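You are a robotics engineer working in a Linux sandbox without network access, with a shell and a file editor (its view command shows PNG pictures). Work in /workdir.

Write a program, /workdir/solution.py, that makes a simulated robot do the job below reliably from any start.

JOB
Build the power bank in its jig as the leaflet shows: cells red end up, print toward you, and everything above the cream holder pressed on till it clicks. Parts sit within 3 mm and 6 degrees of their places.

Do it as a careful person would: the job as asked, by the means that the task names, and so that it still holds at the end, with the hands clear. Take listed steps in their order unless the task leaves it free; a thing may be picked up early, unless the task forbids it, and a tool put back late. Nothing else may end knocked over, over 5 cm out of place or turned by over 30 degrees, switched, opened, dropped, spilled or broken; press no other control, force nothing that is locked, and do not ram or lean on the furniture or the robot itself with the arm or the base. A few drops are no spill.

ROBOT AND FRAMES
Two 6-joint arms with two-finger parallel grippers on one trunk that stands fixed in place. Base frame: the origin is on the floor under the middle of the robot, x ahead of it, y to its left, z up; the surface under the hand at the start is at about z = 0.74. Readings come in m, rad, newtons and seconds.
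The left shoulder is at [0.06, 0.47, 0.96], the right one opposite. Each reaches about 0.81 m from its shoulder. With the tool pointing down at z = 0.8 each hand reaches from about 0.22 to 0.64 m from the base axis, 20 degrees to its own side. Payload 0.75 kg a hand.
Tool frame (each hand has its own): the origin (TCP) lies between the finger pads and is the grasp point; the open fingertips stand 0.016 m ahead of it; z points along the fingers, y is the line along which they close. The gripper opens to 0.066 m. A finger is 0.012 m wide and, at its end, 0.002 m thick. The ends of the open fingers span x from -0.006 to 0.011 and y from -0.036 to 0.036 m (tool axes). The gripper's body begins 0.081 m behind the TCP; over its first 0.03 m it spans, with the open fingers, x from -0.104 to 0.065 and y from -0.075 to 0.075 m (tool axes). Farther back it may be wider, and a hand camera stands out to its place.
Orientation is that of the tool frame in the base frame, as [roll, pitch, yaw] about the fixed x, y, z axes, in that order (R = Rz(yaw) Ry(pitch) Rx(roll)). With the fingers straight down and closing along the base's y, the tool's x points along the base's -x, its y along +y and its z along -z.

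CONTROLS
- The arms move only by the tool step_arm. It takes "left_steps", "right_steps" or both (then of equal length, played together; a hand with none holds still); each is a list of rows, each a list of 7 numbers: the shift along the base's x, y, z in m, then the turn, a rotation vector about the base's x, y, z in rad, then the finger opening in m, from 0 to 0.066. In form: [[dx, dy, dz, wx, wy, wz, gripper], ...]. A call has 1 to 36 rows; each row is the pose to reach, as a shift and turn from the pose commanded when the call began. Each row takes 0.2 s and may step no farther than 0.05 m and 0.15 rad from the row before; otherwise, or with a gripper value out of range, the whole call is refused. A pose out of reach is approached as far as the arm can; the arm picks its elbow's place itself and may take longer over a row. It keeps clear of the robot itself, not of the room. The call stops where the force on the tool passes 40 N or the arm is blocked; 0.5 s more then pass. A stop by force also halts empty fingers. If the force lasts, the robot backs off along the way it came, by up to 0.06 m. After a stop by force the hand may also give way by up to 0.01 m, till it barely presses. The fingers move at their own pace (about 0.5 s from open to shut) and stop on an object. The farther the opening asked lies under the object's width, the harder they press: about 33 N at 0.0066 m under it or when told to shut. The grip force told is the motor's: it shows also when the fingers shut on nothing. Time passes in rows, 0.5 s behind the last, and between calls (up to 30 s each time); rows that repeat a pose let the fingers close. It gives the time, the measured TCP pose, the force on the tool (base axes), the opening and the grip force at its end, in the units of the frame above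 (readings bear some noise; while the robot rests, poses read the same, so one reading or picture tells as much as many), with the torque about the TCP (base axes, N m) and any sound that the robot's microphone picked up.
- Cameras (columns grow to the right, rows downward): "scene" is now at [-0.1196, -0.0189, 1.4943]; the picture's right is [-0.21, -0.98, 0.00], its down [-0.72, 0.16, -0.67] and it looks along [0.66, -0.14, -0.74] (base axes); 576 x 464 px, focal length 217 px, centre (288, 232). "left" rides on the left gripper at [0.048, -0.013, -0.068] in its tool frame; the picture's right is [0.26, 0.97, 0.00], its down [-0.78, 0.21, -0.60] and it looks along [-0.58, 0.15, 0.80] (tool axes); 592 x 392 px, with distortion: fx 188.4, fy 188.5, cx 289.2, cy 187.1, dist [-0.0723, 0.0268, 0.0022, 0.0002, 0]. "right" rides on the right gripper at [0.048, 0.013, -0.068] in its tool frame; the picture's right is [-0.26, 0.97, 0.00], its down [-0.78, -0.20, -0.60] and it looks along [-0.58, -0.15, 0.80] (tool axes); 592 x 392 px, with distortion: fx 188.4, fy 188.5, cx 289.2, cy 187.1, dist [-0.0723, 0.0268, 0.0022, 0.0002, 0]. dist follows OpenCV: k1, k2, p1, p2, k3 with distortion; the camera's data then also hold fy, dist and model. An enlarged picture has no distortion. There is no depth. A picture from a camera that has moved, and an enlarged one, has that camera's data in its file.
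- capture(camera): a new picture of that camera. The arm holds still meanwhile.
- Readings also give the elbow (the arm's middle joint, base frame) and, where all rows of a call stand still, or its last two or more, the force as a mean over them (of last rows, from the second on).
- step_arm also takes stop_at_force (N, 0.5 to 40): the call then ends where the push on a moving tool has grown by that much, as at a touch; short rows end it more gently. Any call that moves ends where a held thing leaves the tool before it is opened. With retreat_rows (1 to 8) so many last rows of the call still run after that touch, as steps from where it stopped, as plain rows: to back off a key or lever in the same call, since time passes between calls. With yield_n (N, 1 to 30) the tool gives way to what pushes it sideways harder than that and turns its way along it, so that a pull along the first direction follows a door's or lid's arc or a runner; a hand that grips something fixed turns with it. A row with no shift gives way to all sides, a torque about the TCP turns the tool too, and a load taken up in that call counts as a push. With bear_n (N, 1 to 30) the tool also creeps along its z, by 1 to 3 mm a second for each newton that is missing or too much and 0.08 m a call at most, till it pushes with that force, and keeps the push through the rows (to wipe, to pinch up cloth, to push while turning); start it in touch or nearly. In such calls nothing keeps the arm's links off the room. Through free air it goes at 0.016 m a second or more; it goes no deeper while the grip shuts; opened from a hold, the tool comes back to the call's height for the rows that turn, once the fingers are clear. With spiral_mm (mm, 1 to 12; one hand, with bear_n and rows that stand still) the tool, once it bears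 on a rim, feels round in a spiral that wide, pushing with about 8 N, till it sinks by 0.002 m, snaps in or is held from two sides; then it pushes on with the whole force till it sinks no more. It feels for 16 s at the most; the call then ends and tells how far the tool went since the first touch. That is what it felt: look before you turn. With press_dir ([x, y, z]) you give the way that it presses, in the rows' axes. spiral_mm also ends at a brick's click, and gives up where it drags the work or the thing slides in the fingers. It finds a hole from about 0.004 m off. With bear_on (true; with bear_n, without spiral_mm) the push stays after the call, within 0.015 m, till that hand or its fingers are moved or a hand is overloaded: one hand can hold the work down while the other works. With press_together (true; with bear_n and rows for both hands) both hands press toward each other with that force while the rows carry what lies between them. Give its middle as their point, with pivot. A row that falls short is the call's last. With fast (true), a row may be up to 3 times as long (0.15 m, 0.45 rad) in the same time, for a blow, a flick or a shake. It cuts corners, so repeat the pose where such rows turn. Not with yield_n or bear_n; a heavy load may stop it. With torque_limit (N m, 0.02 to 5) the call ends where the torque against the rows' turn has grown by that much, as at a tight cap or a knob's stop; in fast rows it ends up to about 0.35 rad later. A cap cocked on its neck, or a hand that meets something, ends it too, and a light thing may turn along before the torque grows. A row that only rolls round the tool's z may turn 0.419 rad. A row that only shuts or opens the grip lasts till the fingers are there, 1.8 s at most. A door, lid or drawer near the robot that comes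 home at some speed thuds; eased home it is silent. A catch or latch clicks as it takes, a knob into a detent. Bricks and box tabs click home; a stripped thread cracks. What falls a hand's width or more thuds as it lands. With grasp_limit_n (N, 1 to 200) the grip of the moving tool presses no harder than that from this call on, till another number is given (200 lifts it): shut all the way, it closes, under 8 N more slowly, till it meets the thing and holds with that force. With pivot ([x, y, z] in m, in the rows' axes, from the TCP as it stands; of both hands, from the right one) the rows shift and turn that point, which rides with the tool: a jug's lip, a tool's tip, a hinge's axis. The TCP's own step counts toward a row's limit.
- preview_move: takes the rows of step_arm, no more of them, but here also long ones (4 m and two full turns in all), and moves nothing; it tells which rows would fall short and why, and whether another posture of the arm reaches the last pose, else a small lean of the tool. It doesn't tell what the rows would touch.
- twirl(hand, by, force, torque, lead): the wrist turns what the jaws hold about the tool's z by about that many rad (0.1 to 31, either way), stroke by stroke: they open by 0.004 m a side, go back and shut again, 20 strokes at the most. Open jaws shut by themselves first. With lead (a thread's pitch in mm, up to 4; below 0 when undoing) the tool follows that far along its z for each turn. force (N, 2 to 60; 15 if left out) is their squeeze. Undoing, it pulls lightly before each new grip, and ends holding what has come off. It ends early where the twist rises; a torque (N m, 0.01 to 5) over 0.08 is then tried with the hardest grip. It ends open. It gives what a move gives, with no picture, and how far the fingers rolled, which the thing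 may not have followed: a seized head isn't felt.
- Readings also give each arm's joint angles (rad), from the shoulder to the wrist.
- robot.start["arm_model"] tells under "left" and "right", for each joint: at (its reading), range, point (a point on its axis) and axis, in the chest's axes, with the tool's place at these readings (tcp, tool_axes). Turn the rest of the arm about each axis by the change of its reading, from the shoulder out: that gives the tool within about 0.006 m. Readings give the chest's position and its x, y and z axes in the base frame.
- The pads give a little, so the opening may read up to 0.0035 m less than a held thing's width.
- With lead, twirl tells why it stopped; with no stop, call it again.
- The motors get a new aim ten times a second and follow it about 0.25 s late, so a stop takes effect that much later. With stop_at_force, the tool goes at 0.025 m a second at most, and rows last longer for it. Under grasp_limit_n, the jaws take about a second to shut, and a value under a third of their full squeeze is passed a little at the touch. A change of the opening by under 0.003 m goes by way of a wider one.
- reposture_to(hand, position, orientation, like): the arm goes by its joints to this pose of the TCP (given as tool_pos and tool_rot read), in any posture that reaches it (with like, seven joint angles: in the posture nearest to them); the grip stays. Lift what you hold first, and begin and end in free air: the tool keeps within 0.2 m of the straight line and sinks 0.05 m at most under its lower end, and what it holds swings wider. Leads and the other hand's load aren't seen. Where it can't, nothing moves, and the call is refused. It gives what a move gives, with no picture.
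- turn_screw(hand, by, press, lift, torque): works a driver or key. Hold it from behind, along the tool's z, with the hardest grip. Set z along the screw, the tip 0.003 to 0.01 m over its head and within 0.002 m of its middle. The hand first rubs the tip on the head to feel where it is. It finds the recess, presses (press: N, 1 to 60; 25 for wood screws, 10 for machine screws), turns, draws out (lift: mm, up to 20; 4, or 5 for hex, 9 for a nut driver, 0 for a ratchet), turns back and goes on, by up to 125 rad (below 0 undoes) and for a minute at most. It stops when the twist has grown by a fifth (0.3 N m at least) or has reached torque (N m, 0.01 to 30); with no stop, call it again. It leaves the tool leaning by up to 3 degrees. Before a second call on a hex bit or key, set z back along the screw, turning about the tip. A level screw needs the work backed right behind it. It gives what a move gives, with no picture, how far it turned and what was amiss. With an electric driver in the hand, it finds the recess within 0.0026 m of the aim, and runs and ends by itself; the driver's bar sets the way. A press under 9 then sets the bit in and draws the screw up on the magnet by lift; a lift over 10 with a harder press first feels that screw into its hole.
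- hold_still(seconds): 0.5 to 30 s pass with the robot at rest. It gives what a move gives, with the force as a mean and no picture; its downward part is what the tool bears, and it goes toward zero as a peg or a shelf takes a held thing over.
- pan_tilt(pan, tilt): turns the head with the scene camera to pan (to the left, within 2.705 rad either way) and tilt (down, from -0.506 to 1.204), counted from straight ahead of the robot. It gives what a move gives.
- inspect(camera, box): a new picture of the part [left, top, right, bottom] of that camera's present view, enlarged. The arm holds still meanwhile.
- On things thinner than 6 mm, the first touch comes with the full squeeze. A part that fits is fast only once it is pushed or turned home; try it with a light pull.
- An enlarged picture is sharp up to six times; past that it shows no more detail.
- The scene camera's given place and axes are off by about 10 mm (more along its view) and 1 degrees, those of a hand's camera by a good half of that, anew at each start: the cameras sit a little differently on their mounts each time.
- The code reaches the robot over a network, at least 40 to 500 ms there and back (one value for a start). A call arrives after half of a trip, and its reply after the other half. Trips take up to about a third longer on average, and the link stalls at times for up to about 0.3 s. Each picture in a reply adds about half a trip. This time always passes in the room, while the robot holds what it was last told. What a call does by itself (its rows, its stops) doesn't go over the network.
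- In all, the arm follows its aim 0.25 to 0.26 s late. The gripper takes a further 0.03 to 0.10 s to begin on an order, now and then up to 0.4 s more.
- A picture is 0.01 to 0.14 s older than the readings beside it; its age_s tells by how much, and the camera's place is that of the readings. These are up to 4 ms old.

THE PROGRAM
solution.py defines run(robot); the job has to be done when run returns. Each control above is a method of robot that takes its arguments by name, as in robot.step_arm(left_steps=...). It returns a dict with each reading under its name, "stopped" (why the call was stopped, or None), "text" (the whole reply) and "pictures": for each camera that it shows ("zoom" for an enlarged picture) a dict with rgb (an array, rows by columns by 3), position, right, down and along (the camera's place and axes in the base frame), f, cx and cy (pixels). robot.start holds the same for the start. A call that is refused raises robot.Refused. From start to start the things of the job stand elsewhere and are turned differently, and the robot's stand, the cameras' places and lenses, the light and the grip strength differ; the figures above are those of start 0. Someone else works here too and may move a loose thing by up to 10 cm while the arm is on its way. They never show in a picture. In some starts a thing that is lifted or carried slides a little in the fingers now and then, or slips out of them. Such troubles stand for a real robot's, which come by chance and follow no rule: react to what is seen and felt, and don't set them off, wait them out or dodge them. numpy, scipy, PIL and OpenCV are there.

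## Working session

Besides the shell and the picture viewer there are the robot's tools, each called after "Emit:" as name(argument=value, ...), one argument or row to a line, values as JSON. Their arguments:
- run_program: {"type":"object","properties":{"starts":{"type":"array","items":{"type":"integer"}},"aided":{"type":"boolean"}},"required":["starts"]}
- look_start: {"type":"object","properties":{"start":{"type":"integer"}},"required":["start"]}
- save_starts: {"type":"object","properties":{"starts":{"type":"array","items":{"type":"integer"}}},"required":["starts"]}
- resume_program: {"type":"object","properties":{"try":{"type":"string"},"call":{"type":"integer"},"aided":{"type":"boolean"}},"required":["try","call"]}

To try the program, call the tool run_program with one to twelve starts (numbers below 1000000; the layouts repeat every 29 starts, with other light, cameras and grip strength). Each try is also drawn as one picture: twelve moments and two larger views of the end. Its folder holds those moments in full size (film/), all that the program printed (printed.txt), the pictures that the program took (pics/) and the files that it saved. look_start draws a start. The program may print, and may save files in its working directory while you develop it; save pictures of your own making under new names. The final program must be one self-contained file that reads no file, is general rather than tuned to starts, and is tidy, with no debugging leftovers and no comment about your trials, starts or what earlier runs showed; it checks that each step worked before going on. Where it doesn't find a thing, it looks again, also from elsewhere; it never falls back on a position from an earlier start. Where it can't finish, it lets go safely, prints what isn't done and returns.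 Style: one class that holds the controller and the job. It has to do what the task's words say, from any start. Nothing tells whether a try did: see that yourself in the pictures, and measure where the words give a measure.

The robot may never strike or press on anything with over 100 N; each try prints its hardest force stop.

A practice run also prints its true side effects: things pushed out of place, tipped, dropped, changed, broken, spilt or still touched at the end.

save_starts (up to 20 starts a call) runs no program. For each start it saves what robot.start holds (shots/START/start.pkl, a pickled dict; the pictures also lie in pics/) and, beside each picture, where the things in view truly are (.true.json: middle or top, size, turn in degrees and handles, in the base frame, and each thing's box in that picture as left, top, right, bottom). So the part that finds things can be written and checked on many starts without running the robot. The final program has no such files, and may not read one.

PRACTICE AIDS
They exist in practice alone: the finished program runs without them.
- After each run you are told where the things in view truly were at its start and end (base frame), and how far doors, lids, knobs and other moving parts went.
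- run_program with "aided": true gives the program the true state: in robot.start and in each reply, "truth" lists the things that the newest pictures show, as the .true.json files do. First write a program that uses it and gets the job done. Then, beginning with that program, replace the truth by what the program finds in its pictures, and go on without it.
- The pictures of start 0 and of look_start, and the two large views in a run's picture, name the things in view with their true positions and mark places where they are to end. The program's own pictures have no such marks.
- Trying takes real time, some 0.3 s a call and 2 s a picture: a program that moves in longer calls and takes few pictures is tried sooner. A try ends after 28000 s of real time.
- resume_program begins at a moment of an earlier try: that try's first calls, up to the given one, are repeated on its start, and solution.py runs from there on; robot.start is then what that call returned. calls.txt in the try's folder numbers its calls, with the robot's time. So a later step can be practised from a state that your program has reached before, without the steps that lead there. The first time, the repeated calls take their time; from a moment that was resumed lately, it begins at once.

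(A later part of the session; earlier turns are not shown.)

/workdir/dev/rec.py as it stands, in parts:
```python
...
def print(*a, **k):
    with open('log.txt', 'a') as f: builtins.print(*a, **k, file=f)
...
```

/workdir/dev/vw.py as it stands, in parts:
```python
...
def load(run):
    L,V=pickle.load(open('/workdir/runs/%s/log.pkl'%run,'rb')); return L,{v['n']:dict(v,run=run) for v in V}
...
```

Emit:
run_program(
  starts=[0,1,2,4,5,6,7,8,10,11,12,14],
  aided=true,
)

```text
start 0: the program ran to its end; ended at 1925 s after 1504 calls; force stops 0; side effects: none; picture: runs/035_start0/film.png
truly, at the start (base frame, m): teal battery cell middle [0.448, 0.295, 0.78], turned 90.0 degrees; teal battery cell middle [0.448, 0.243, 0.78], turned 130.0 degrees; teal battery cell middle [0.448, 0.191, 0.78], turned 170.0 degrees; teal battery cell middle [0.374, 0.163, 0.772], turned 9.0 degrees; teal battery cell middle [0.546, 0.315, 0.78], turned -15.0 degrees; teal battery cell middle [0.513, 0.243, 0.78], turned -70.0 degrees; teal battery cell middle [0.513, 0.191, 0.78], turned -30.0 degrees; teal battery cell middle [0.513, 0.139, 0.78], turned 10.0 degrees; cream cell holder middle [0.653, 0.305, 0.762], turned 123.0 degrees; red contact rail middle [0.599, 0.088, 0.76], turned -146.0 degrees; red contact rail middle [0.41, 0.046, 0.754], turned 97.0 degrees; green charge board middle [0.5, 0.022, 0.76], turned -90.0 degrees; white charge display middle [0.501, -0.138, 0.756], turned 88.0 degrees; grey case shell middle [0.594, -0.244, 0.792], turned 44.0 degrees; black case lid middle [0.376, -0.318, 0.755], turned 83.0 degrees; orange button cap middle [0.453, -0.2, 0.755], turned -141.0 degrees
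truly, at the end (base frame, m): teal battery cell middle [0.645, -0.052, 0.784], turned -28.0 degrees; teal battery cell middle [0.644, -0.078, 0.784], turned -9.0 degrees; teal battery cell middle [0.6, -0.026, 0.784], turned 123.0 degrees; teal battery cell middle [0.644, -0.026, 0.784], turned 20.0 degrees; teal battery cell middle [0.644, -0.103, 0.784], turned -169.0 degrees; teal battery cell middle [0.601, -0.052, 0.784], turned -169.0 degrees; teal battery cell middle [0.6, -0.078, 0.784], turned -113.0 degrees; cream cell holder middle [0.622, -0.065, 0.812], turned -90.0 degrees; red contact rail middle [0.644, -0.064, 0.816], turned 88.0 degrees; red contact rail middle [0.6, -0.064, 0.816], turned 90.0 degrees; green charge board middle [0.623, -0.063, 0.832], turned -92.0 degrees; white charge display middle [0.622, -0.088, 0.835], turned -92.0 degrees; grey case shell middle [0.622, -0.064, 0.796], turned -90.0 degrees; black case lid middle [0.623, -0.065, 0.849], turned -90.0 degrees; orange button cap middle [0.622, -0.106, 0.843], turned 167.0 degrees; white dust plug middle [0.634, -0.017, 0.855], turned -91.0 degrees
cell:45 cell:57 cell:52 cell:57 cell:52 cell:53 cell:47 cell:48 holder:52 rail:47 rail:56 board:80 display:192 shell:73 lid:78 button-FAILED:182 plug-FAILED:270 []
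calls 1488 pics 371 real 2464 s cpu 227

start 1: the program ran to its end; ended at 1778 s after 1169 calls; force stops 0; side effects: none; picture: runs/035_start1/film.png
truly, at the start (base frame, m): teal battery cell middle [0.415, 0.4, 0.772], turned -140.0 degrees; teal battery cell middle [0.448, 0.243, 0.78], turned 130.0 degrees; teal battery cell middle [0.448, 0.191, 0.78], turned 170.0 degrees; teal battery cell middle [0.417, -0.076, 0.78], turned -45.0 degrees; teal battery cell middle [0.527, 0.346, 0.772], turned 31.0 degrees; teal battery cell middle [0.513, 0.243, 0.78], turned -70.0 degrees; teal battery cell middle [0.513, 0.191, 0.78], turned -30.0 degrees; teal battery cell middle [0.553, 0.113, 0.78], turned 40.0 degrees; cream cell holder middle [0.65, 0.296, 0.763], turned -165.0 degrees; red contact rail middle [0.376, 0.223, 0.75], turned 45.0 degrees; red contact rail middle [0.535, 0.025, 0.754], turned -108.0 degrees; green charge board middle [0.407, -0.142, 0.759], turned 176.0 degrees; white charge display middle [0.692, -0.215, 0.756], turned -153.0 degrees; grey case shell middle [0.524, -0.305, 0.792], turned 53.0 degrees; black case lid middle [0.638, -0.45, 0.759], turned -14.0 degrees; orange button cap middle [0.394, -0.314, 0.747], turned 145.0 degrees
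truly, at the end (base frame, m): teal battery cell middle [0.646, -0.078, 0.784], turned 10.0 degrees; teal battery cell middle [0.646, -0.052, 0.784], turned 2.0 degrees; teal battery cell middle [0.646, -0.103, 0.784], turned -36.0 degrees; teal battery cell middle [0.645, -0.026, 0.784], turned -103.0 degrees; teal battery cell middle [0.601, -0.025, 0.784], turned 53.0 degrees; teal battery cell middle [0.602, -0.052, 0.784], turned -180.0 degrees; teal battery cell middle [0.602, -0.078, 0.784], turned -149.0 degrees; teal battery cell middle [0.602, -0.104, 0.784], turned -158.0 degrees; cream cell holder middle [0.624, -0.064, 0.812], turned -90.0 degrees; red contact rail middle [0.602, -0.065, 0.816], turned -90.0 degrees; red contact rail middle [0.646, -0.065, 0.816], turned -91.0 degrees; green charge board middle [0.624, -0.065, 0.827], turned -90.0 degrees; white charge display middle [0.624, -0.089, 0.832], turned -90.0 degrees; grey case shell middle [0.27, -0.447, 0.784], turned -90.0 degrees; black case lid middle [0.541, -0.081, 0.759], turned -84.0 degrees; white dust plug middle [0.435, 0.018, 0.752], turned -153.0 degrees
cell:44 cell:47 cell:63 cell:37 cell:55 cell:74 cell:57 cell:46 holder:54 rail:47 rail:97 board:66 display:70 shell-FAILED:69 lid:37 button-FAILED:215 []
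calls 1125 pics 332 real 2045 s cpu 246

start 2: the program ran to its end; ended at 1568 s after 1030 calls; force stops 0; side effects: none; picture: runs/035_start2/film.png
truly, at the start (base frame, m): teal battery cell middle [0.338, 0.352, 0.772], turned -177.0 degrees; teal battery cell middle [0.448, 0.243, 0.78], turned 130.0 degrees; teal battery cell middle [0.305, 0.192, 0.772], turned -135.0 degrees; teal battery cell middle [0.351, 0.022, 0.772], turned -81.0 degrees; teal battery cell middle [0.534, 0.376, 0.749], turned -180.0 degrees; teal battery cell middle [0.513, 0.243, 0.78], turned -70.0 degrees; teal battery cell middle [0.513, 0.191, 0.78], turned -30.0 degrees; teal battery cell middle [0.545, 0.142, 0.78], turned -145.0 degrees; cream cell holder middle [0.608, 0.27, 0.763], turned -90.0 degrees; red contact rail middle [0.552, 0.225, 0.754], turned -93.0 degrees; red contact rail middle [0.68, 0.13, 0.754], turned 118.0 degrees; green charge board middle [0.388, -0.068, 0.752], turned -97.0 degrees; white charge display middle [0.509, -0.052, 0.756], turned -120.0 degrees; grey case shell middle [0.579, -0.209, 0.792], turned 39.0 degrees; black case lid middle [0.654, -0.368, 0.759], turned 8.0 degrees; white dust plug middle [0.424, -0.273, 0.758], turned 38.0 degrees
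truly, at the end (base frame, m): teal battery cell middle [0.644, -0.079, 0.784], turned 54.0 degrees; teal battery cell middle [0.6, -0.027, 0.784], turned -177.0 degrees; teal battery cell middle [0.645, -0.053, 0.784], turned 169.0 degrees; teal battery cell middle [0.645, -0.027, 0.784], turned -143.0 degrees; teal battery cell middle [0.6, -0.105, 0.784], turned -72.0 degrees; teal battery cell middle [0.645, -0.104, 0.784], turned 127.0 degrees; teal battery cell middle [0.6, -0.053, 0.784], turned -152.0 degrees; teal battery cell middle [0.6, -0.079, 0.784], turned 12.0 degrees; cream cell holder middle [0.622, -0.066, 0.812], turned -90.0 degrees; red contact rail middle [0.6, -0.066, 0.816], turned -90.0 degrees; red contact rail middle [0.644, -0.066, 0.816], turned 90.0 degrees; green charge board middle [0.622, -0.066, 0.827], turned -90.0 degrees; white charge display middle [0.622, -0.09, 0.832], turned -90.0 degrees; grey case shell middle [0.622, -0.066, 0.796], turned -91.0 degrees; black case lid middle [0.622, -0.066, 0.845], turned -91.0 degrees; orange button cap middle [0.622, -0.107, 0.841], turned 122.0 degrees
cell:59 cell:41 cell:52 cell:31 cell:50 cell:44 cell:53 cell:51 holder:50 rail:44 rail:59 board:65 display:42 shell:72 lid:62 button:45 plug:30 plug:45 plug:56 []
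calls 1000 pics 264 real 1803 s cpu 149

start 4: the program ran to its end; ended at 1879 s after 1243 calls; force stops 0; side effects: none; picture: runs/035_start4/film.png
truly, at the start (base frame, m): teal battery cell middle [0.458, 0.326, 0.78], turned -139.0 degrees; teal battery cell middle [0.448, 0.243, 0.78], turned 130.0 degrees; teal battery cell middle [0.448, 0.191, 0.78], turned 170.0 degrees; teal battery cell middle [0.332, 0.131, 0.772], turned 120.0 degrees; teal battery cell middle [0.546, 0.315, 0.78], turned -75.0 degrees; teal battery cell middle [0.701, 0.275, 0.78], turned 11.0 degrees; teal battery cell middle [0.513, 0.191, 0.78], turned -30.0 degrees; teal battery cell middle [0.559, 0.136, 0.78], turned -28.0 degrees; cream cell holder middle [0.608, 0.27, 0.763], turned -90.0 degrees; red contact rail middle [0.511, 0.002, 0.754], turned 75.0 degrees; red contact rail middle [0.549, -0.014, 0.754], turned 90.0 degrees; green charge board middle [0.364, -0.071, 0.752], turned -98.0 degrees; white charge display middle [0.35, -0.263, 0.748], turned -1.0 degrees; grey case shell middle [0.583, -0.23, 0.792], turned -77.0 degrees; black case lid middle [0.495, -0.388, 0.759], turned -46.0 degrees; white dust plug middle [0.524, -0.113, 0.758], turned -32.0 degrees
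truly, at the end (base frame, m): teal battery cell middle [0.644, -0.053, 0.784], turned 105.0 degrees; teal battery cell middle [0.644, -0.079, 0.784], turned 9.0 degrees; teal battery cell middle [0.6, -0.027, 0.784], turned 176.0 degrees; teal battery cell middle [0.644, -0.027, 0.784], turned 92.0 degrees; teal battery cell middle [0.644, -0.105, 0.784], turned 164.0 degrees; teal battery cell middle [0.6, -0.105, 0.784], turned 172.0 degrees; teal battery cell middle [0.6, -0.053, 0.784], turned -89.0 degrees; teal battery cell middle [0.6, -0.079, 0.784], turned -169.0 degrees; cream cell holder middle [0.622, -0.066, 0.812], turned 90.0 degrees; red contact rail middle [0.644, -0.066, 0.816], turned 90.0 degrees; red contact rail middle [0.6, -0.066, 0.816], turned 90.0 degrees; green charge board middle [0.622, -0.066, 0.827], turned -90.0 degrees; white charge display middle [0.622, -0.09, 0.832], turned -86.0 degrees; grey case shell middle [0.622, -0.066, 0.796], turned -90.0 degrees; black case lid middle [0.622, -0.066, 0.847], turned -91.0 degrees; orange button cap middle [0.622, -0.107, 0.841], turned -33.0 degrees
cell:49 cell:54 cell:52 cell:35 cell:66 cell:51 cell:51 cell:56 holder:73 rail:57 rail:69 board:86 display:43 shell:48 lid:53 button:161 plug:38 plug:68 plug:60 ['no click was heard from the button']
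calls 1220 pics 279 real 2182 s cpu 157

start 5: the program ran to its end; ended at 1451 s after 1061 calls; force stops 0; side effects: none; picture: runs/035_start5/film.png
truly, at the start (base frame, m): teal battery cell middle [0.474, 0.35, 0.772], turned 130.0 degrees; teal battery cell middle [0.448, 0.243, 0.78], turned 130.0 degrees; teal battery cell middle [0.448, 0.191, 0.78], turned 170.0 degrees; teal battery cell middle [0.362, 0.122, 0.772], turned 93.0 degrees; teal battery cell middle [0.513, 0.295, 0.78], turned -110.0 degrees; teal battery cell middle [0.678, 0.276, 0.78], turned 30.0 degrees; teal battery cell middle [0.549, 0.155, 0.78], turned 148.0 degrees; teal battery cell middle [0.513, 0.139, 0.78], turned 10.0 degrees; cream cell holder middle [0.608, 0.27, 0.763], turned -90.0 degrees; red contact rail middle [0.723, 0.193, 0.754], turned 144.0 degrees; red contact rail middle [0.352, 0.176, 0.75], turned 152.0 degrees; green charge board middle [0.523, -0.039, 0.761], turned -2.0 degrees; white charge display middle [0.362, -0.379, 0.748], turned 66.0 degrees; grey case shell middle [0.556, -0.252, 0.792], turned -1.0 degrees; black case lid middle [0.671, -0.427, 0.759], turned -10.0 degrees; orange button cap middle [0.337, -0.078, 0.747], turned 68.0 degrees
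truly, at the end (base frame, m): teal battery cell middle [0.645, -0.105, 0.784], turned 12.0 degrees; teal battery cell middle [0.644, -0.053, 0.784], turned 11.0 degrees; teal battery cell middle [0.644, -0.079, 0.784], turned 9.0 degrees; teal battery cell middle [0.644, -0.026, 0.784], turned 73.0 degrees; teal battery cell middle [0.6, -0.027, 0.784], turned -146.0 degrees; teal battery cell middle [0.6, -0.104, 0.784], turned -116.0 degrees; teal battery cell middle [0.6, -0.078, 0.784], turned 11.0 degrees; teal battery cell middle [0.6, -0.053, 0.784], turned -20.0 degrees; cream cell holder middle [0.622, -0.066, 0.812], turned -90.0 degrees; red contact rail middle [0.644, -0.065, 0.816], turned 90.0 degrees; red contact rail middle [0.6, -0.065, 0.816], turned 90.0 degrees; green charge board middle [0.622, -0.065, 0.827], turned -90.0 degrees; white charge display middle [0.622, -0.089, 0.832], turned -89.0 degrees; grey case shell middle [0.622, -0.065, 0.796], turned -90.0 degrees; black case lid middle [0.622, -0.065, 0.845], turned -90.0 degrees; orange button cap middle [0.623, -0.107, 0.841], turned -22.0 degrees
cell:57 cell:55 cell:52 cell:28 cell:48 cell:36 cell:64 cell:43 holder:49 rail:46 rail:56 board:81 display:64 shell:55 lid:68 button:34 plug:37 plug:42 plug:83 []
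calls 1047 pics 270 real 1767 s cpu 159

start 6: the program ran to its end; ended at 2008 s after 1493 calls; force stops 0; side effects: none; picture: runs/035_start6/film.png
truly, at the start (base frame, m): teal battery cell middle [0.582, 0.378, 0.772], turned 7.0 degrees; teal battery cell middle [0.448, 0.243, 0.78], turned 130.0 degrees; teal battery cell middle [0.448, 0.191, 0.78], turned 170.0 degrees; teal battery cell middle [0.329, 0.13, 0.772], turned -180.0 degrees; teal battery cell middle [0.694, 0.284, 0.78], turned 103.0 degrees; teal battery cell middle [0.513, 0.243, 0.78], turned -70.0 degrees; teal battery cell middle [0.513, 0.191, 0.78], turned -30.0 degrees; teal battery cell middle [0.556, 0.123, 0.78], turned -125.0 degrees; cream cell holder middle [0.608, 0.27, 0.763], turned -90.0 degrees; red contact rail middle [0.509, -0.099, 0.754], turned -68.0 degrees; red contact rail middle [0.616, 0.032, 0.754], turned 9.0 degrees; green charge board middle [0.375, 0.034, 0.752], turned 101.0 degrees; white charge display middle [0.517, -0.23, 0.756], turned -14.0 degrees; grey case shell middle [0.636, -0.186, 0.792], turned -173.0 degrees; black case lid middle [0.49, -0.493, 0.757], turned -62.0 degrees; orange button cap middle [0.302, -0.177, 0.747], turned 102.0 degrees
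truly, at the end (base frame, m): teal battery cell middle [0.644, -0.104, 0.784], turned -177.0 degrees; teal battery cell middle [0.645, -0.053, 0.784], turned -8.0 degrees; teal battery cell middle [0.644, -0.079, 0.784], turned 12.0 degrees; teal battery cell middle [0.645, -0.027, 0.784], turned 122.0 degrees; teal battery cell middle [0.601, -0.104, 0.784], turned -93.0 degrees; teal battery cell middle [0.6, -0.026, 0.784], turned -20.0 degrees; teal battery cell middle [0.601, -0.052, 0.784], turned 144.0 degrees; teal battery cell middle [0.601, -0.078, 0.784], turned 38.0 degrees; cream cell holder middle [0.622, -0.065, 0.812], turned -91.0 degrees; red contact rail middle [0.644, -0.065, 0.816], turned -92.0 degrees; green charge board middle [0.622, -0.065, 0.827], turned -90.0 degrees; white charge display middle [0.622, -0.089, 0.832], turned -90.0 degrees; grey case shell middle [0.622, -0.065, 0.796], turned -90.0 degrees; black case lid middle [0.622, -0.065, 0.845], turned -90.0 degrees; orange button cap middle [0.622, -0.107, 0.841], turned 12.0 degrees; white dust plug middle [0.623, -0.07, 0.846], turned 90.0 degrees
cell:53 cell:62 cell:55 cell:29 cell:50 cell:51 cell:50 cell:48 holder:49 rail:64 rail:76 board:82 display:43 shell:60 lid:53 button:53 plug:418 plug:38 plug-FAILED:91 ['no click was heard from the plug']
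calls 1472 pics 333 real 2474 s cpu 200

start 7: the program ran to its end; ended at 1554 s after 1154 calls; force stops 1, the hardest at 40 N; side effects: none; picture: runs/035_start7/film.png
truly, at the start (base frame, m): teal battery cell middle [0.411, 0.348, 0.772], turned -6.0 degrees; teal battery cell middle [0.448, 0.243, 0.78], turned 130.0 degrees; teal battery cell middle [0.448, 0.191, 0.78], turned 170.0 degrees; teal battery cell middle [0.396, 0.124, 0.772], turned 116.0 degrees; teal battery cell middle [0.513, 0.295, 0.78], turned -110.0 degrees; teal battery cell middle [0.675, 0.261, 0.78], turned 55.0 degrees; teal battery cell middle [0.513, 0.191, 0.78], turned -30.0 degrees; teal battery cell middle [0.513, 0.139, 0.78], turned 10.0 degrees; cream cell holder middle [0.608, 0.27, 0.763], turned -90.0 degrees; red contact rail middle [0.416, 0.043, 0.754], turned 72.0 degrees; red contact rail middle [0.597, 0.36, 0.75], turned -9.0 degrees; green charge board middle [0.498, 0.017, 0.76], turned -90.0 degrees; white charge display middle [0.524, -0.144, 0.756], turned 14.0 degrees; grey case shell middle [0.628, -0.235, 0.792], turned -90.0 degrees; black case lid middle [0.48, -0.345, 0.759], turned 155.0 degrees; orange button cap middle [0.505, -0.104, 0.755], turned 153.0 degrees
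truly, at the end (base frame, m): teal battery cell middle [0.644, -0.052, 0.784], turned -113.0 degrees; teal battery cell middle [0.645, -0.079, 0.784], turned 14.0 degrees; teal battery cell middle [0.6, -0.026, 0.784], turned 24.0 degrees; teal battery cell middle [0.645, -0.026, 0.784], turned 122.0 degrees; teal battery cell middle [0.644, -0.105, 0.784], turned 106.0 degrees; teal battery cell middle [0.6, -0.104, 0.784], turned -106.0 degrees; teal battery cell middle [0.6, -0.052, 0.784], turned -135.0 degrees; teal battery cell middle [0.6, -0.079, 0.784], turned -97.0 degrees; cream cell holder middle [0.622, -0.066, 0.812], turned -90.0 degrees; red contact rail middle [0.644, -0.065, 0.816], turned 89.0 degrees; red contact rail middle [0.6, -0.065, 0.816], turned -90.0 degrees; green charge board middle [0.622, -0.065, 0.827], turned -90.0 degrees; white charge display middle [0.622, -0.089, 0.832], turned -88.0 degrees; grey case shell middle [0.622, -0.065, 0.796], turned -90.0 degrees; black case lid middle [0.622, -0.065, 0.845], turned -90.0 degrees; orange button cap middle [0.622, -0.107, 0.841], turned -160.0 degrees
cell:48 cell:53 cell:49 cell:47 cell:50 cell:46 cell:46 cell:45 holder:47 rail:44 rail:56 board:64 display:121 shell:46 lid:49 button:39 plug:36 plug:39 plug:158 []
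calls 1132 pics 297 real 1916 s cpu 164

start 8: the program ran to its end; ended at 1709 s after 1081 calls; force stops 0; side effects: none; picture: runs/035_start8/film.png
truly, at the start (base frame, m): teal battery cell middle [0.462, 0.325, 0.78], turned -146.0 degrees; teal battery cell middle [0.375, 0.272, 0.749], turned 90.0 degrees; teal battery cell middle [0.358, 0.191, 0.772], turned 56.0 degrees; teal battery cell middle [0.388, 0.123, 0.772], turned 136.0 degrees; teal battery cell middle [0.672, 0.295, 0.78], turned -104.0 degrees; teal battery cell middle [0.513, 0.243, 0.78], turned -70.0 degrees; teal battery cell middle [0.669, 0.171, 0.78], turned 128.0 degrees; teal battery cell middle [0.513, 0.139, 0.78], turned 10.0 degrees; cream cell holder middle [0.608, 0.27, 0.763], turned -90.0 degrees; red contact rail middle [0.37, 0.03, 0.75], turned 102.0 degrees; red contact rail middle [0.513, 0.051, 0.754], turned -72.0 degrees; green charge board middle [0.387, -0.092, 0.751], turned -70.0 degrees; white charge display middle [0.603, -0.284, 0.756], turned 105.0 degrees; grey case shell middle [0.371, -0.269, 0.788], turned -84.0 degrees; black case lid middle [0.547, -0.496, 0.756], turned 132.0 degrees; white dust plug middle [0.303, -0.404, 0.75], turned 76.0 degrees
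truly, at the end (base frame, m): teal battery cell middle [0.601, -0.026, 0.784], turned -103.0 degrees; teal battery cell middle [0.601, -0.104, 0.784], turned -32.0 degrees; teal battery cell middle [0.645, -0.051, 0.784], turned 41.0 degrees; teal battery cell middle [0.645, -0.025, 0.784], turned 162.0 degrees; teal battery cell middle [0.601, -0.052, 0.784], turned 173.0 degrees; teal battery cell middle [0.645, -0.104, 0.784], turned 53.0 degrees; teal battery cell middle [0.601, -0.078, 0.784], turned 45.0 degrees; teal battery cell middle [0.644, -0.078, 0.784], turned 24.0 degrees; cream cell holder middle [0.622, -0.065, 0.812], turned -90.0 degrees; red contact rail middle [0.601, -0.065, 0.816], turned 90.0 degrees; red contact rail middle [0.645, -0.065, 0.816], turned -90.0 degrees; green charge board middle [0.623, -0.065, 0.827], turned -89.0 degrees; white charge display middle [0.623, -0.089, 0.832], turned -88.0 degrees; grey case shell middle [0.623, -0.065, 0.796], turned -90.0 degrees; black case lid middle [0.623, -0.065, 0.845], turned -90.0 degrees; orange button cap middle [0.623, -0.106, 0.841], turned 76.0 degrees
cell:61 cell:34 cell:32 cell:31 cell:48 cell:46 cell:48 cell:45 holder:47 rail:30 rail:56 board:79 display:70 shell:45 lid:66 button:48 plug:64 plug:42 plug:113 []
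calls 1054 pics 287 real 2009 s cpu 157

start 10: the program ran to its end; ended at 1649 s after 1113 calls; force stops 0; side effects: none; picture: runs/035_start10/film.png
truly, at the start (base frame, m): teal battery cell middle [0.448, 0.295, 0.78], turned 90.0 degrees; teal battery cell middle [0.448, 0.243, 0.78], turned 130.0 degrees; teal battery cell middle [0.448, 0.191, 0.78], turned 170.0 degrees; teal battery cell middle [0.309, 0.049, 0.772], turned -161.0 degrees; teal battery cell middle [0.533, 0.331, 0.78], turned 21.0 degrees; teal battery cell middle [0.721, 0.238, 0.78], turned -120.0 degrees; teal battery cell middle [0.7, 0.174, 0.78], turned 16.0 degrees; teal battery cell middle [0.694, 0.133, 0.78], turned 29.0 degrees; cream cell holder middle [0.608, 0.27, 0.763], turned -90.0 degrees; red contact rail middle [0.489, -0.122, 0.754], turned -107.0 degrees; red contact rail middle [0.411, -0.019, 0.754], turned 133.0 degrees; green charge board middle [0.524, -0.211, 0.76], turned -19.0 degrees; white charge display middle [0.355, -0.395, 0.748], turned -112.0 degrees; grey case shell middle [0.364, -0.238, 0.789], turned -67.0 degrees; black case lid middle [0.668, -0.345, 0.759], turned 89.0 degrees; orange button cap middle [0.507, -0.43, 0.755], turned 65.0 degrees
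truly, at the end (base frame, m): teal battery cell middle [0.645, -0.053, 0.784], turned -23.0 degrees; teal battery cell middle [0.646, -0.078, 0.784], turned 21.0 degrees; teal battery cell middle [0.646, -0.105, 0.784], turned 35.0 degrees; teal battery cell middle [0.601, -0.027, 0.784], turned 22.0 degrees; teal battery cell middle [0.602, -0.052, 0.784], turned 86.0 degrees; teal battery cell middle [0.602, -0.078, 0.784], turned -108.0 degrees; teal battery cell middle [0.602, -0.105, 0.784], turned 169.0 degrees; cream cell holder middle [0.623, -0.066, 0.812], turned -91.0 degrees; red contact rail middle [0.645, -0.066, 0.816], turned 89.0 degrees; red contact rail middle [0.601, -0.065, 0.816], turned 90.0 degrees; green charge board middle [0.623, -0.066, 0.827], turned -90.0 degrees; white charge display middle [0.623, -0.09, 0.832], turned -93.0 degrees; grey case shell middle [0.623, -0.066, 0.796], turned -90.0 degrees; black case lid middle [0.623, -0.066, 0.845], turned -90.0 degrees; orange button cap middle [0.623, -0.107, 0.841], turned 11.0 degrees; white dust plug middle [0.623, -0.069, 0.843], turned -91.0 degrees
cell:54 cell:51 cell:75 cell:48 cell:49 cell:81 cell:48 cell:43 holder:70 rail:50 rail:74 board:61 display:54 shell:35 lid:65 button:53 plug:40 plug:45 plug:51 []
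calls 1096 pics 310 real 1976 s cpu 174

start 11: the program ran to its end; ended at 536 s after 405 calls; force stops 0; side effects: bank cell is still touched; picture: runs/035_start11/film.png
truly, at the start (base frame, m): teal battery cell middle [0.448, 0.295, 0.78], turned 90.0 degrees; teal battery cell middle [0.448, 0.243, 0.78], turned 130.0 degrees; teal battery cell middle [0.448, 0.191, 0.78], turned 170.0 degrees; teal battery cell middle [0.335, -0.028, 0.772], turned 149.0 degrees; teal battery cell middle [0.63, 0.394, 0.772], turned -65.0 degrees; teal battery cell middle [0.538, 0.229, 0.78], turned 67.0 degrees; teal battery cell middle [0.513, 0.191, 0.78], turned -30.0 degrees; teal battery cell middle [0.513, 0.139, 0.78], turned 10.0 degrees; cream cell holder middle [0.608, 0.27, 0.763], turned -90.0 degrees; red contact rail middle [0.583, 0.125, 0.76], turned -90.0 degrees; red contact rail middle [0.701, 0.142, 0.754], turned -106.0 degrees; green charge board middle [0.395, -0.001, 0.752], turned 106.0 degrees; white charge display middle [0.39, -0.437, 0.749], turned 169.0 degrees; grey case shell middle [0.53, -0.437, 0.792], turned 89.0 degrees; black case lid middle [0.707, -0.383, 0.759], turned 126.0 degrees; orange button cap middle [0.418, -0.361, 0.755], turned -10.0 degrees
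truly, at the end (base frame, m): teal battery cell middle [0.293, 0.43, 1.101], turned 126.0 degrees; teal battery cell middle [0.448, 0.243, 0.78], turned 130.0 degrees; teal battery cell middle [0.448, 0.191, 0.78], turned 170.0 degrees; teal battery cell middle [0.645, -0.026, 0.784], turned 100.0 degrees; teal battery cell middle [0.63, 0.394, 0.772], turned -65.0 degrees; teal battery cell middle [0.538, 0.229, 0.78], turned 67.0 degrees; teal battery cell middle [0.513, 0.191, 0.78], turned -30.0 degrees; teal battery cell middle [0.513, 0.139, 0.78], turned 10.0 degrees; cream cell holder middle [0.608, 0.27, 0.763], turned -90.0 degrees; red contact rail middle [0.583, 0.125, 0.76], turned -90.0 degrees; red contact rail middle [0.701, 0.142, 0.754], turned -106.0 degrees; green charge board middle [0.395, -0.001, 0.752], turned 106.0 degrees; white charge display middle [0.39, -0.437, 0.749], turned 169.0 degrees; grey case shell middle [0.53, -0.437, 0.792], turned 89.0 degrees; black case lid middle [0.707, -0.383, 0.759], turned 126.0 degrees; orange button cap middle [0.418, -0.361, 0.755], turned -10.0 degrees
cell:52 cell-FAILED:147 cell-FAILED:134 []
calls 383 pics 97 real 761 s cpu 88

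start 12: the program ran to its end; ended at 1739 s after 1366 calls; force stops 0; side effects: none; picture: runs/035_start12/film.png
truly, at the start (base frame, m): teal battery cell middle [0.391, 0.378, 0.772], turned -102.0 degrees; teal battery cell middle [0.448, 0.243, 0.78], turned 130.0 degrees; teal battery cell middle [0.372, 0.156, 0.749], turned -91.0 degrees; teal battery cell middle [0.347, -0.013, 0.772], turned -26.0 degrees; teal battery cell middle [0.573, 0.4, 0.772], turned 155.0 degrees; teal battery cell middle [0.714, 0.253, 0.78], turned -32.0 degrees; teal battery cell middle [0.513, 0.191, 0.78], turned -30.0 degrees; teal battery cell middle [0.541, 0.132, 0.78], turned -85.0 degrees; cream cell holder middle [0.641, 0.278, 0.763], turned 94.0 degrees; red contact rail middle [0.531, 0.052, 0.754], turned -71.0 degrees; red contact rail middle [0.409, 0.089, 0.754], turned 13.0 degrees; green charge board middle [0.506, -0.147, 0.759], turned 6.0 degrees; white charge display middle [0.702, -0.263, 0.756], turned -13.0 degrees; grey case shell middle [0.356, -0.347, 0.789], turned 141.0 degrees; black case lid middle [0.351, -0.185, 0.755], turned 143.0 degrees; white dust plug middle [0.477, -0.441, 0.758], turned 120.0 degrees
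truly, at the end (base frame, m): teal battery cell middle [0.643, -0.079, 0.784], turned 31.0 degrees; teal battery cell middle [0.599, -0.028, 0.784], turned -177.0 degrees; teal battery cell middle [0.599, -0.106, 0.784], turned 29.0 degrees; teal battery cell middle [0.643, -0.028, 0.784], turned -81.0 degrees; teal battery cell middle [0.643, -0.053, 0.784], turned 29.0 degrees; teal battery cell middle [0.599, -0.079, 0.784], turned 157.0 degrees; teal battery cell middle [0.643, -0.105, 0.784], turned -147.0 degrees; cream cell holder middle [0.621, -0.066, 0.812], turned -91.0 degrees; red contact rail middle [0.643, -0.066, 0.816], turned -92.0 degrees; red contact rail middle [0.599, -0.066, 0.816], turned -90.0 degrees; green charge board middle [0.621, -0.066, 0.827], turned -90.0 degrees; white charge display middle [0.621, -0.09, 0.832], turned -86.0 degrees; grey case shell middle [0.621, -0.067, 0.796], turned -90.0 degrees; black case lid middle [0.621, -0.066, 0.845], turned -90.0 degrees; orange button cap middle [0.621, -0.108, 0.841], turned 76.0 degrees; white dust plug middle [0.621, -0.029, 0.846], turned -90.0 degrees
cell:49 cell:46 cell:53 cell:32 cell:71 cell:46 cell:46 cell:60 holder:77 rail:55 rail:64 board:44 display:93 shell:50 lid:65 button:303 plug:72 plug:40 plug:34 ['no click was heard from the button']
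calls 1350 pics 337 real 2141 s cpu 168

start 14: the program ran to its end; ended at 1766 s after 1273 calls; force stops 0; side effects: none; picture: runs/035_start14/film.png
truly, at the start (base frame, m): teal battery cell middle [0.564, 0.394, 0.772], turned -54.0 degrees; teal battery cell middle [0.448, 0.243, 0.78], turned 130.0 degrees; teal battery cell middle [0.448, 0.191, 0.78], turned 170.0 degrees; teal battery cell middle [0.433, 0.071, 0.78], turned 75.0 degrees; teal battery cell middle [0.546, 0.328, 0.78], turned 117.0 degrees; teal battery cell middle [0.698, 0.231, 0.78], turned -92.0 degrees; teal battery cell middle [0.513, 0.191, 0.78], turned -30.0 degrees; teal battery cell middle [0.513, 0.139, 0.78], turned 10.0 degrees; cream cell holder middle [0.608, 0.27, 0.763], turned -90.0 degrees; red contact rail middle [0.529, 0.067, 0.754], turned -14.0 degrees; red contact rail middle [0.361, 0.196, 0.75], turned 120.0 degrees; green charge board middle [0.356, -0.034, 0.752], turned 148.0 degrees; grey case shell middle [0.592, -0.235, 0.792], turned -140.0 degrees; black case lid middle [0.371, -0.286, 0.756], turned -74.0 degrees; white dust plug middle [0.483, -0.488, 0.75], turned -78.0 degrees; white dust plug middle [0.415, -0.423, 0.758], turned -154.0 degrees
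truly, at the end (base frame, m): teal battery cell middle [0.644, -0.052, 0.784], turned -6.0 degrees; teal battery cell middle [0.6, -0.026, 0.784], turned 135.0 degrees; teal battery cell middle [0.644, -0.026, 0.784], turned 123.0 degrees; teal battery cell middle [0.644, -0.078, 0.784], turned -19.0 degrees; teal battery cell middle [0.6, -0.104, 0.784], turned 79.0 degrees; teal battery cell middle [0.6, -0.052, 0.784], turned -124.0 degrees; teal battery cell middle [0.6, -0.078, 0.784], turned -174.0 degrees; cream cell holder middle [0.622, -0.065, 0.812], turned -91.0 degrees; red contact rail middle [0.644, -0.065, 0.816], turned -92.0 degrees; red contact rail middle [0.6, -0.065, 0.816], turned 90.0 degrees; green charge board middle [0.622, -0.065, 0.827], turned -90.0 degrees; white charge display middle [0.622, -0.089, 0.832], turned -87.0 degrees; grey case shell middle [0.622, -0.065, 0.796], turned -89.0 degrees; black case lid middle [0.622, -0.065, 0.845], turned -90.0 degrees; orange button cap middle [0.621, -0.106, 0.841], turned 100.0 degrees; white dust plug middle [0.622, -0.048, 0.843], turned -90.0 degrees
cell:48 cell:53 cell:49 cell:29 cell:51 cell:49 cell:51 cell:48 holder:48 rail:48 rail:59 board:74 display:75 shell:45 lid:51 button:270 plug:83 plug:36 plug:45 ['no click was heard from the button']
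calls 1262 pics 301 real 2159 s cpu 150
```

```bash
cd /workdir/runs; for s in 0 1 2 4 5 6 7 8 10 11 12 14; do echo "--- $s"; grep -h "^== \|Snag\|SOUND\|STOPPED" 035_start$s/log.txt | sed 's/ real.*//; s/^== \([a-z]*\) .*call/|\1/; s/  SOUND/ S/; s/ heard//; s/Snag: the/!/' | tr '\n' ' ' | sed 's/|cell [0-9]* |/|/g' | cut -c1-2200; echo; done
```

```text
--- 0
|cell 91 |cell 200 |cell 309 |cell 409 |holder 457 |rail 509  S 553 snap |rail 556  S 609 snap |board 612  S 689 snap |display 692 ! display does not get into a fit grasp.   STOPPED 796 stopped in row 7 (left hand): the held thing left the tool; the commanded pose is now the measured one ! display slipped out of the fingers.  S 881 snap |shell 884  S 954 snap |lid 957   STOPPED 971 stopped in row 6 (right hand): the held thing left the tool; the commanded pose is now the measured one ! lid slipped out of the fingers.  S 1031 snap |button 1035  S 1071 snap, pop, pop  S 1072 pop  S 1073 snap  S 1082 snap  S 1083 pop  S 1085 pop ! button is not in its seat.  S 1130 snap ! fingers missed the button. ! fingers missed the button. ! fingers missed the button. ! fingers missed the button. ! fingers missed the button. |plug 1217  S 1292 pop  S 1293 snap  S 1295 pop  S 1297 snap ! plug is not in its seat. ! plug is not where it was.  S 1380 snap  S 1396 pop ! plug is not in its seat.  S 1427 pop  S 1448 snap ! plug is not in its seat. !re is no way to take the plug. !re is no way to take the plug. 

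--- 1
|cell 90 |cell 200 |cell 292 ! cell slipped out of the fingers.   STOPPED 327 stopped in row 1 (right hand): the held thing left the tool; the commanded pose is now the measured one ! right arm was stopped. |cell 423 |holder 469   STOPPED 489 stopped (left hand): the held thing left the tool; the commanded pose is now the measured one ! holder slipped out of the fingers. |rail 523  S 567 snap |rail 570  S 664 snap |board 667  S 730 snap |display 733  S 800 snap |shell 803 ! right arm fell short. ! right arm fell short. ! right arm fell short. ! right arm fell short. ! right arm fell short. ! right arm fell short. |lid 872  S 907 snap |button 909  S 952 pop, pop  S 953 snap ! button is not in its seat. ! fingers missed the button. ! fingers missed the button. ! fingers missed the button. ! button is not where it was. !re is no way to take the button. 

--- 2
|cell 105 |cell 198 |cell 279 |cell 376 |holder 427 |rail 477  S 518 snap |rail 521  S 577 snap |board 580  S 642 snap |display 645  S 684 snap |shell 687  S 756 snap |lid 759  S 817 snap |button 821  S 863 snap |plug 866  S 892 snap |plug 896  S 926 snap  S 927 pop  S 938 snap |plug 941  S 994 snap 

--- 4
|cell 95 |cell 201 |cell 302 |cell 404 |holder 460 ! fingers missed the holder. |rail 533  S 583 snap  S 585 pop  S 587 snap |rail 590  S 656 snap |board 659  S 742 snap |display 745  S 785 snap |shell 788  S 833 snap |lid 836  S 885 snap |button 889  S 941 snap  S 943 pop  S 953 pop, pop  S 971 snap, snap  S 1008 pop  S 1009 pop  S 1010 snap |plug 1050  S 1084 snap |plug 1088  S 1153 snap |plug 1156  S 1201 pop  S 1202 snap  S 1213 snap 

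--- 5
|cell 103 |cell 210 |cell 286 |cell 386 |holder 429 |rail 478  S 521 snap |rail 524  S 577 snap |board 580  S 658 snap |display 661  S 722 snap  S 723 pop  S 724 snap |shell 725  S 777 snap |lid 780  S 843 snap |button 848  S 879 snap |plug 882  S 915 snap |plug 919  S 957 snap |plug 961  S 1031 snap  S 1032 pop  S 1041 snap 

--- 6
|cell 99 |cell 216 |cell 295 |cell 396 |holder 444 |rail 493  S 554 snap |rail 557 ! rail lay too far off and has been drawn nearer.  S 630 snap |board 633  S 712 snap |display 715  S 755 snap |shell 758  S 815 snap |lid 818  S 867 snap |button 871 ! button is not where it was.  S 921 snap |plug 924  S 961 snap  S 962 pop  S 992 pop  S 1011 snap  S 1109 pop, pop  S 1121 snap  S 1234 pop  S 1249 snap  S 1258 snap  S 1297 pop  S 1315 snap |plug 1342  S 1376 snap |plug 1380 ! plug is not in its seat. !re is no way to take the plug. !re is no way to take the plug. !re is no way to take the plug. !re is no way to take the plug. !re is no way to take the plug. 

--- 7
|cell 94 |cell 196 |cell 293 |cell 385 |holder 430 |rail 477  S 518 snap |rail 521  S 574 snap |board 577  S 638 snap |display 641 ! fingers missed the display.  S 747 snap  S 749 pop  S 757 snap |shell 762  S 805 snap |lid 808  S 853 snap |button 857  S 893 snap |plug 896  S 928 snap |plug 932  S 967 snap |plug 971   STOPPED 1003 stopped in row 3 (right hand): the force on the tool passed its limit at 40 N (the readings are from after the stop); the commanded pose is now the measured one ! right arm was stopped.  S 1116 pop  S 1125 snap  S 1126 snap 

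--- 8
|cell 107 |cell 173 |cell 252 |cell 346 |holder 391 |rail 438  S 465 snap |rail 468  S 521 snap |board 524  S 600 snap |display 603  S 670 snap |shell 673  S 715 snap |lid 718  S 780 snap |button 784  S 829 snap |plug 832  S 892 snap |plug 896  S 934 snap |plug 938  S 1048 snap 

--- 10
|cell 100 |cell 151   STOPPED 191 stopped in row 7 (right hand): the held thing left the tool; the commanded pose is now the measured one ! cell slipped out of the fingers. |cell 226   STOPPED 240 stopped in row 7 (left hand): the held thing left the tool; the commanded pose is now the measured one ! cell slipped out of the fingers. |cell 323   STOPPED 363 stopped in row 7 (right hand): the held thing left the tool; the commanded pose is now the measured one ! cell slipped out of the fingers. |cell 452 |holder 495   STOPPED 510 stopped in row 7 (left hand): the held thing left the tool; the commanded pose is now the measured one ! holder slipped out of the fingers. |rail 565  S 612 snap |rail 615  S 686 snap |board 689  S 747 snap |display 750 ! display is not where it was.  S 801 snap |shell 804  S 837 snap |lid 839  S 899 snap |button 904  S 954 snap |plug 957  S 993 snap |plug 997  S 1038 snap |plug 1042  S 1090 snap 

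--- 11
|cell 98 ! left arm fell short. ! left arm fell short. ! left arm fell short. ! left arm fell short. ! left arm fell short. ! left arm fell short. ! left arm fell short. ! left arm fell short. ! left arm fell short. ! left arm fell short. ! left arm fell short. ! left arm fell short. ! left arm fell short. ! left arm fell short. ! left arm fell short. ! left arm fell short. ! left arm fell short. ! left arm fell short. ! left arm fell short. ! left arm fell short. ! left arm fell short. ! left arm fell short. ! left arm fell short. ! left arm fell short. |cell 245 ! left arm fell short. ! left arm fell short. ! left arm fell short. ! left arm fell short. ! left arm fell short. ! left arm fell short. ! left arm fell short. ! left arm fell short. ! left arm fell short. ! left arm fell short. ! left arm fell short. ! left arm fell short. ! left arm fell short. ! left arm fell short. ! left arm fell short. ! left arm fell short. ! left arm fell short. ! left arm fell short. ! left arm fell short. ! left arm fell short. ! left arm fell short. ! left arm fell short. ! left arm fell short. ! left arm fell short. 

--- 12
|cell 95 |cell 194 |cell 226   STOPPED 259 stopped in row 7 (right hand): the held thing left the tool; the commanded pose is now the measured one ! cell slipped out of the fingers. |cell 343 |cell 389 ! cell is not where it was. |holder 449   STOPPED 466 stopped (left hand): the held thing left the tool; the commanded pose is now the measured one ! holder slipped out of the fingers. |rail 526  S 578 snap |rail 581  S 642 snap |board 645  S 686 snap |display 689  S 770 snap  S 771 pop  S 779 snap |shell 782  S 829 snap |lid 832  S 892 snap |button 897  S 983 snap, pop  S 997 pop  S 998 pop  S 1013 snap  S 1099 pop  S 1116 snap |plug 1200  S 1268 snap |plug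 1272  S 1308 snap |plug 1312  S 1342 snap 

--- 14
|cell 94 |cell 196 |cell 276 |cell 376 |holder 424 |rail 472  S 517 snap |rail 520  S 576 snap |board 579  S 650 snap |display 653  S 717 snap  S 718 pop  S 725 snap |shell 728  S 770 snap |lid 773  S 819 snap |button 824  S 884 snap  S 885 pop  S 896 pop  S 897 pop  S 911 snap  S 994 pop  S 1012 snap  S 1032 pop  S 1049 snap, snap |plug 1094 ! plug is not in its seat.  S 1173 snap |plug 1177  S 1209 snap |plug 1213  S 1255 snap 
```

```bash
cd /workdir/dev; cat > /tmp/t2.py <<'EOF'
import pickle,sys
import numpy as np
np.set_printoptions(linewidth=220,suppress=True,precision=3)
run,a,b=sys.argv[1],int(sys.argv[2]),int(sys.argv[3])
log,views=pickle.load(open('/workdir/runs/%s/log.pkl'%run,'rb'))
for e in log:
    if a<=e['n']<=b:
        kw={k:(np.round(v,3).tolist()[-1:]+[len(v)] if 'steps' in k else np.round(v,3).tolist() if isinstance(v,list) else v) for k,v in e['kw'].items()}
        print(e['n'],e['call'],kw,e.get('refused',''))
        for k in e:
            if 'reach' in k or k in('stopped','heard') and e[k]: print('    ',k,e[k])
        for s in ('left','right'):
            if s+'_tool_pos' in e and (s+'_steps' in e['kw'] or e['kw'].get('hand')==s): print('    ',s,e[s+'_tool_pos'],e[s+'_joint angles'],e[s+'_gripper_width'],e[s+'_force'])
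EOF
cp /tmp/t2.py calls.py; grep -n -B12 -m1 "fell short" ../runs/035_start11/log.txt; ./py calls.py 035_start11 98 122; grep -n -B12 -m1 "fell short" ../runs/035_start1/log.txt
```

```text
62-   98   thing 0.92/64 [ 0.  -0.4 -0.5] [11. 19.  2.] sd [0.5 0.3 0.8] [ 5.  9. 29.]
63-   seated 0.92 [ 0.  -0.4  0.6 11.4 18.9  1.7]
64-== cell [-13.  22.   4.] call 98 real 259
65-   examined cell 1.45 [-0.6 -0.4  1.6 13.3  6.3 14.6] tilt 1
66-  chart [2.8 5.8]
67-  pick 6.0 left [ 2.51   1.449 56.224] 0.0185
68-   111 far 0.89/32 [-0.7 -1.5 -1.1] [-13.  -4.   2.] sd [1.1 0.8 0.2] [16. 21. 40.]
69-   113 near 0.77/33 [0.  0.1 0.1] [ 2. -3.  1.] sd [0.8 0.6 0.2] [13. 17. 40.]
70-   115 at  [-0.6  1.   0.5] [5. 2. 2.] 
71-   opening 17.3 for 18.5
72-   118 in hand 0.80/44 [ 0.  -0.2  3.7] [ 19. -46.  -2.] sd [0.7 0.5 0.1] [13. 18. 41.]
73-  move left rest 6.0
74:Snag: the left arm fell short.
98 inspect {'camera': 'right', 'box': [224, 115, 370, 212]} 
99 reposture_to {'hand': 'right', 'position': [0.556, -0.239, 1.093], 'orientation': [2.191, -0.213, 2.445], 'like': [0.218, 0.216, 0.0, 1.466, 0.87, 0.89, 0.655]} 
     right [0.5589, -0.2349, 1.0768] [0.222, 0.25, 0.0, 1.464, 0.878, 0.895, 0.648] 0.023 [9.2, 2.2, 0.3]
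100 reposture_to {'hand': 'right', 'position': [0.316, -0.51, 1.146], 'orientation': [-3.139, 0.256, 2.991], 'like': [-0.153, -0.46, 0.0, 1.747, -0.002, 1.599, -0.003]} 
     right [0.3184, -0.5087, 1.1428] [-0.15, -0.447, 0.0, 1.745, 0.003, 1.6, 0.002] 0.023 [5.0, 0.3, 2.9]
101 inspect {'camera': 'scene', 'box': [60, 148, 237, 290]} 
102 inspect {'camera': 'scene', 'box': [176, 138, 341, 271]} 
103 inspect {'camera': 'scene', 'box': [270, 129, 425, 253]} 
104 reposture_to {'hand': 'left', 'position': [0.425, 0.231, 0.89], 'orientation': [2.692, -0.146, 2.035], 'like': [0.789, 0.373, 0.0, 1.722, -0.535, 1.098, -0.09]} 
     left [0.4203, 0.2355, 0.8827] [0.787, 0.38, 0.0, 1.735, -0.527, 1.105, -0.087] 0.066 [-4.4, 4.5, 1.0]
105 inspect {'camera': 'left', 'box': [141, 1, 436, 196]} 
106 step_arm {'left_steps': [[0.0, 0.0, 0.0, 0.0, 0.0, 0.0, 0.032], 1]} 
     left [0.4213, 0.235, 0.8825] [0.787, 0.384, 0.0, 1.731, -0.531, 1.105, -0.089] 0.0321 [-5.8, 5.6, 0.3]
107 reposture_to {'hand': 'left', 'position': [0.414, 0.243, 0.98], 'orientation': [2.633, 0.034, 2.045], 'like': [0.788, 0.11, 0.0, 1.791, -0.535, 1.104, -0.088]} 
     left [0.4134, 0.2413, 0.9685] [0.792, 0.138, 0.0, 1.791, -0.534, 1.107, -0.087] 0.0321 [4.8, -5.6, -1.5]
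108 reposture_to {'hand': 'left', 'position': [0.51, 0.293, 0.889], 'orientation': [2.453, 0.538, 1.667], 'like': [0.338, 0.232, 0.0, 2.144, -0.882, -0.119, -0.021]} 
     left [0.5082, 0.2916, 0.8854] [0.344, 0.239, 0.0, 2.147, -0.833, -0.115, -0.072] 0.0321 [-0.5, -1.8, 1.3]
109 reposture_to {'hand': 'left', 'position': [0.399, 0.323, 0.912], 'orientation': [2.041, 1.299, 0.957], 'like': [-0.11, 0.342, 0.0, 2.498, -1.23, -1.34, 0.042]} 
     left [0.399, 0.3221, 0.9089] [-0.106, 0.349, 0.0, 2.496, -1.232, -1.335, 0.035] 0.0321 [1.7, -0.7, 3.3]
110 reposture_to {'hand': 'left', 'position': [0.403, 0.324, 0.841], 'orientation': [2.757, 1.366, 1.658], 'like': [-0.11, 0.591, 0.0, 2.426, -1.227, -1.338, 0.042]} 
     left [0.3981, 0.3223, 0.8377] [-0.106, 0.592, 0.0, 2.438, -1.229, -1.33, 0.037] 0.0321 [-3.0, -0.9, 3.6]
111 inspect {'camera': 'left', 'box': [199, 19, 405, 155]} 
112 step_arm {'left_steps': [[0.011, -0.021, -0.008, -0.004, 0.014, -0.004, 0.032], 4]} 
     left [0.4088, 0.3032, 0.83] [-0.03, 0.625, 0.0, 2.393, -1.159, -1.314, 0.058] 0.0321 [-2.6, 1.0, 4.4]
113 inspect {'camera': 'left', 'box': [182, 12, 429, 175]} 
114 step_arm {'left_steps': [[0.001, 0.002, -0.0, -0.003, 0.002, 0.008, 0.032], 2]} 
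     left [0.4101, 0.3035, 0.8287] [-0.03, 0.634, 0.0, 2.388, -1.155, -1.319, 0.058] 0.0321 [-2.3, -0.4, 4.1]
115 step_arm {'left_steps': [[0.007, -0.016, -0.004, -0.002, -0.003, -0.007, 0.032], 5]} 
     left [0.418, 0.2907, 0.8248] [0.017, 0.653, 0.0, 2.358, -1.107, -1.309, 0.061] 0.0321 [-3.5, 0.4, 4.0]
116 step_arm {'left_steps': [[0.0, 0.0, 0.0, 0.0, 0.0, 0.0, 0.0], 1]} 
     left [0.418, 0.2906, 0.8246] [0.019, 0.654, 0.0, 2.358, -1.107, -1.311, 0.063] 0.0173 [-2.8, 0.8, 4.7]
117 step_arm {'left_steps': [[-0.005, -0.001, 0.044, 0.006, -0.005, -0.011, 0.0], 7]} 
     left [0.4153, 0.2904, 0.8629] [0.019, 0.499, 0.0, 2.403, -1.138, -1.26, 0.168] 0.0171 [2.5, 0.2, -7.0]
118 inspect {'camera': 'left', 'box': [165, 6, 449, 194]} 
119 reposture_to {'hand': 'left', 'position': [0.411, 0.29, 0.95], 'orientation': [1.952, 1.316, 0.868], 'like': [0.021, 0.228, 0.0, 2.464, -1.134, -1.267, 0.169]} 
     left [0.4104, 0.2901, 0.9395] [0.019, 0.255, 0.0, 2.463, -1.141, -1.262, 0.171] 0.0171 [4.4, 1.8, -5.1]
120 reposture_to {'hand': 'left', 'position': [0.239, -0.018, 0.957], 'orientation': [1.958, 1.375, 0.346], 'like': [1.001, 0.387, 0.0, 2.13, -0.739, -1.002, 0.224]} 
     left [0.2369, -0.0139, 0.9474] [0.998, 0.393, 0.0, 2.149, -0.742, -0.995, 0.22] 0.0171 [-3.1, 5.4, 2.3]
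121 reposture_to {'hand': 'left', 'position': [0.242, -0.021, 0.85], 'orientation': [2.825, 1.333, 1.193], 'like': [0.996, 0.636, 0.0, 2.069, -0.745, -1.005, 0.224]} 
     left [0.238, -0.0158, 0.8408] [0.997, 0.642, 0.0, 2.084, -0.749, -1.0, 0.223] 0.0171 [-2.1, 4.6, 3.6]
122 step_arm {'left_steps': [[-0.001, -0.002, -0.02, -0.003, -0.003, -0.001, 0.0], 4]} 
     left hand out of reach, approached as far as the arm can row 3 (row 3: the arm would meet the robot's body; short by 0.006 m and 0.0 rad)
     left [0.2379, -0.0162, 0.8334] [0.997, 0.667, 0.0, 2.077, -0.744, -1.014, 0.209] 0.0171 [-1.6, 3.9, 3.8]
426-   seated 0.79 [  0.1  -0.1   1.5  -1.   -4.8 -47.1]
427-   press tilt 33 roll 0 touch [-0.8  1.   0.4]
428-  SOUND 800 heard snap
429-    F 3 [-0.4  1.  -0.9] [-5.3, -2.7, 5.4]
430-   803 stack right 0.68/469 [0.5 1.2 0.1] [ 2.  3. -1.] sd [0.2 0.3 0.2] [3. 2. 2.]
431-   803   thing 0.89/127 [ 0.2 -0.3  0.5] [ -6.  -2. -46.] sd [0.2 0.4 0.5] [7. 8. 7.]
432-   seated 0.89 [  0.2  -0.3   0.5  -6.5  -1.6 -45.8]
433-== shell [0. 0. 4.] call 803 real 1471
434-   examined shell 1.14 [ 0.9  0.2 -1.1 -0.9 -1.4  2.4] tilt 0
435-REFUSED reposture_to it found no way there; nothing moved
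436-REFUSED reposture_to it found no way there; nothing moved
437-REFUSED reposture_to it found no way there; nothing moved
438:Snag: the right arm fell short.
```

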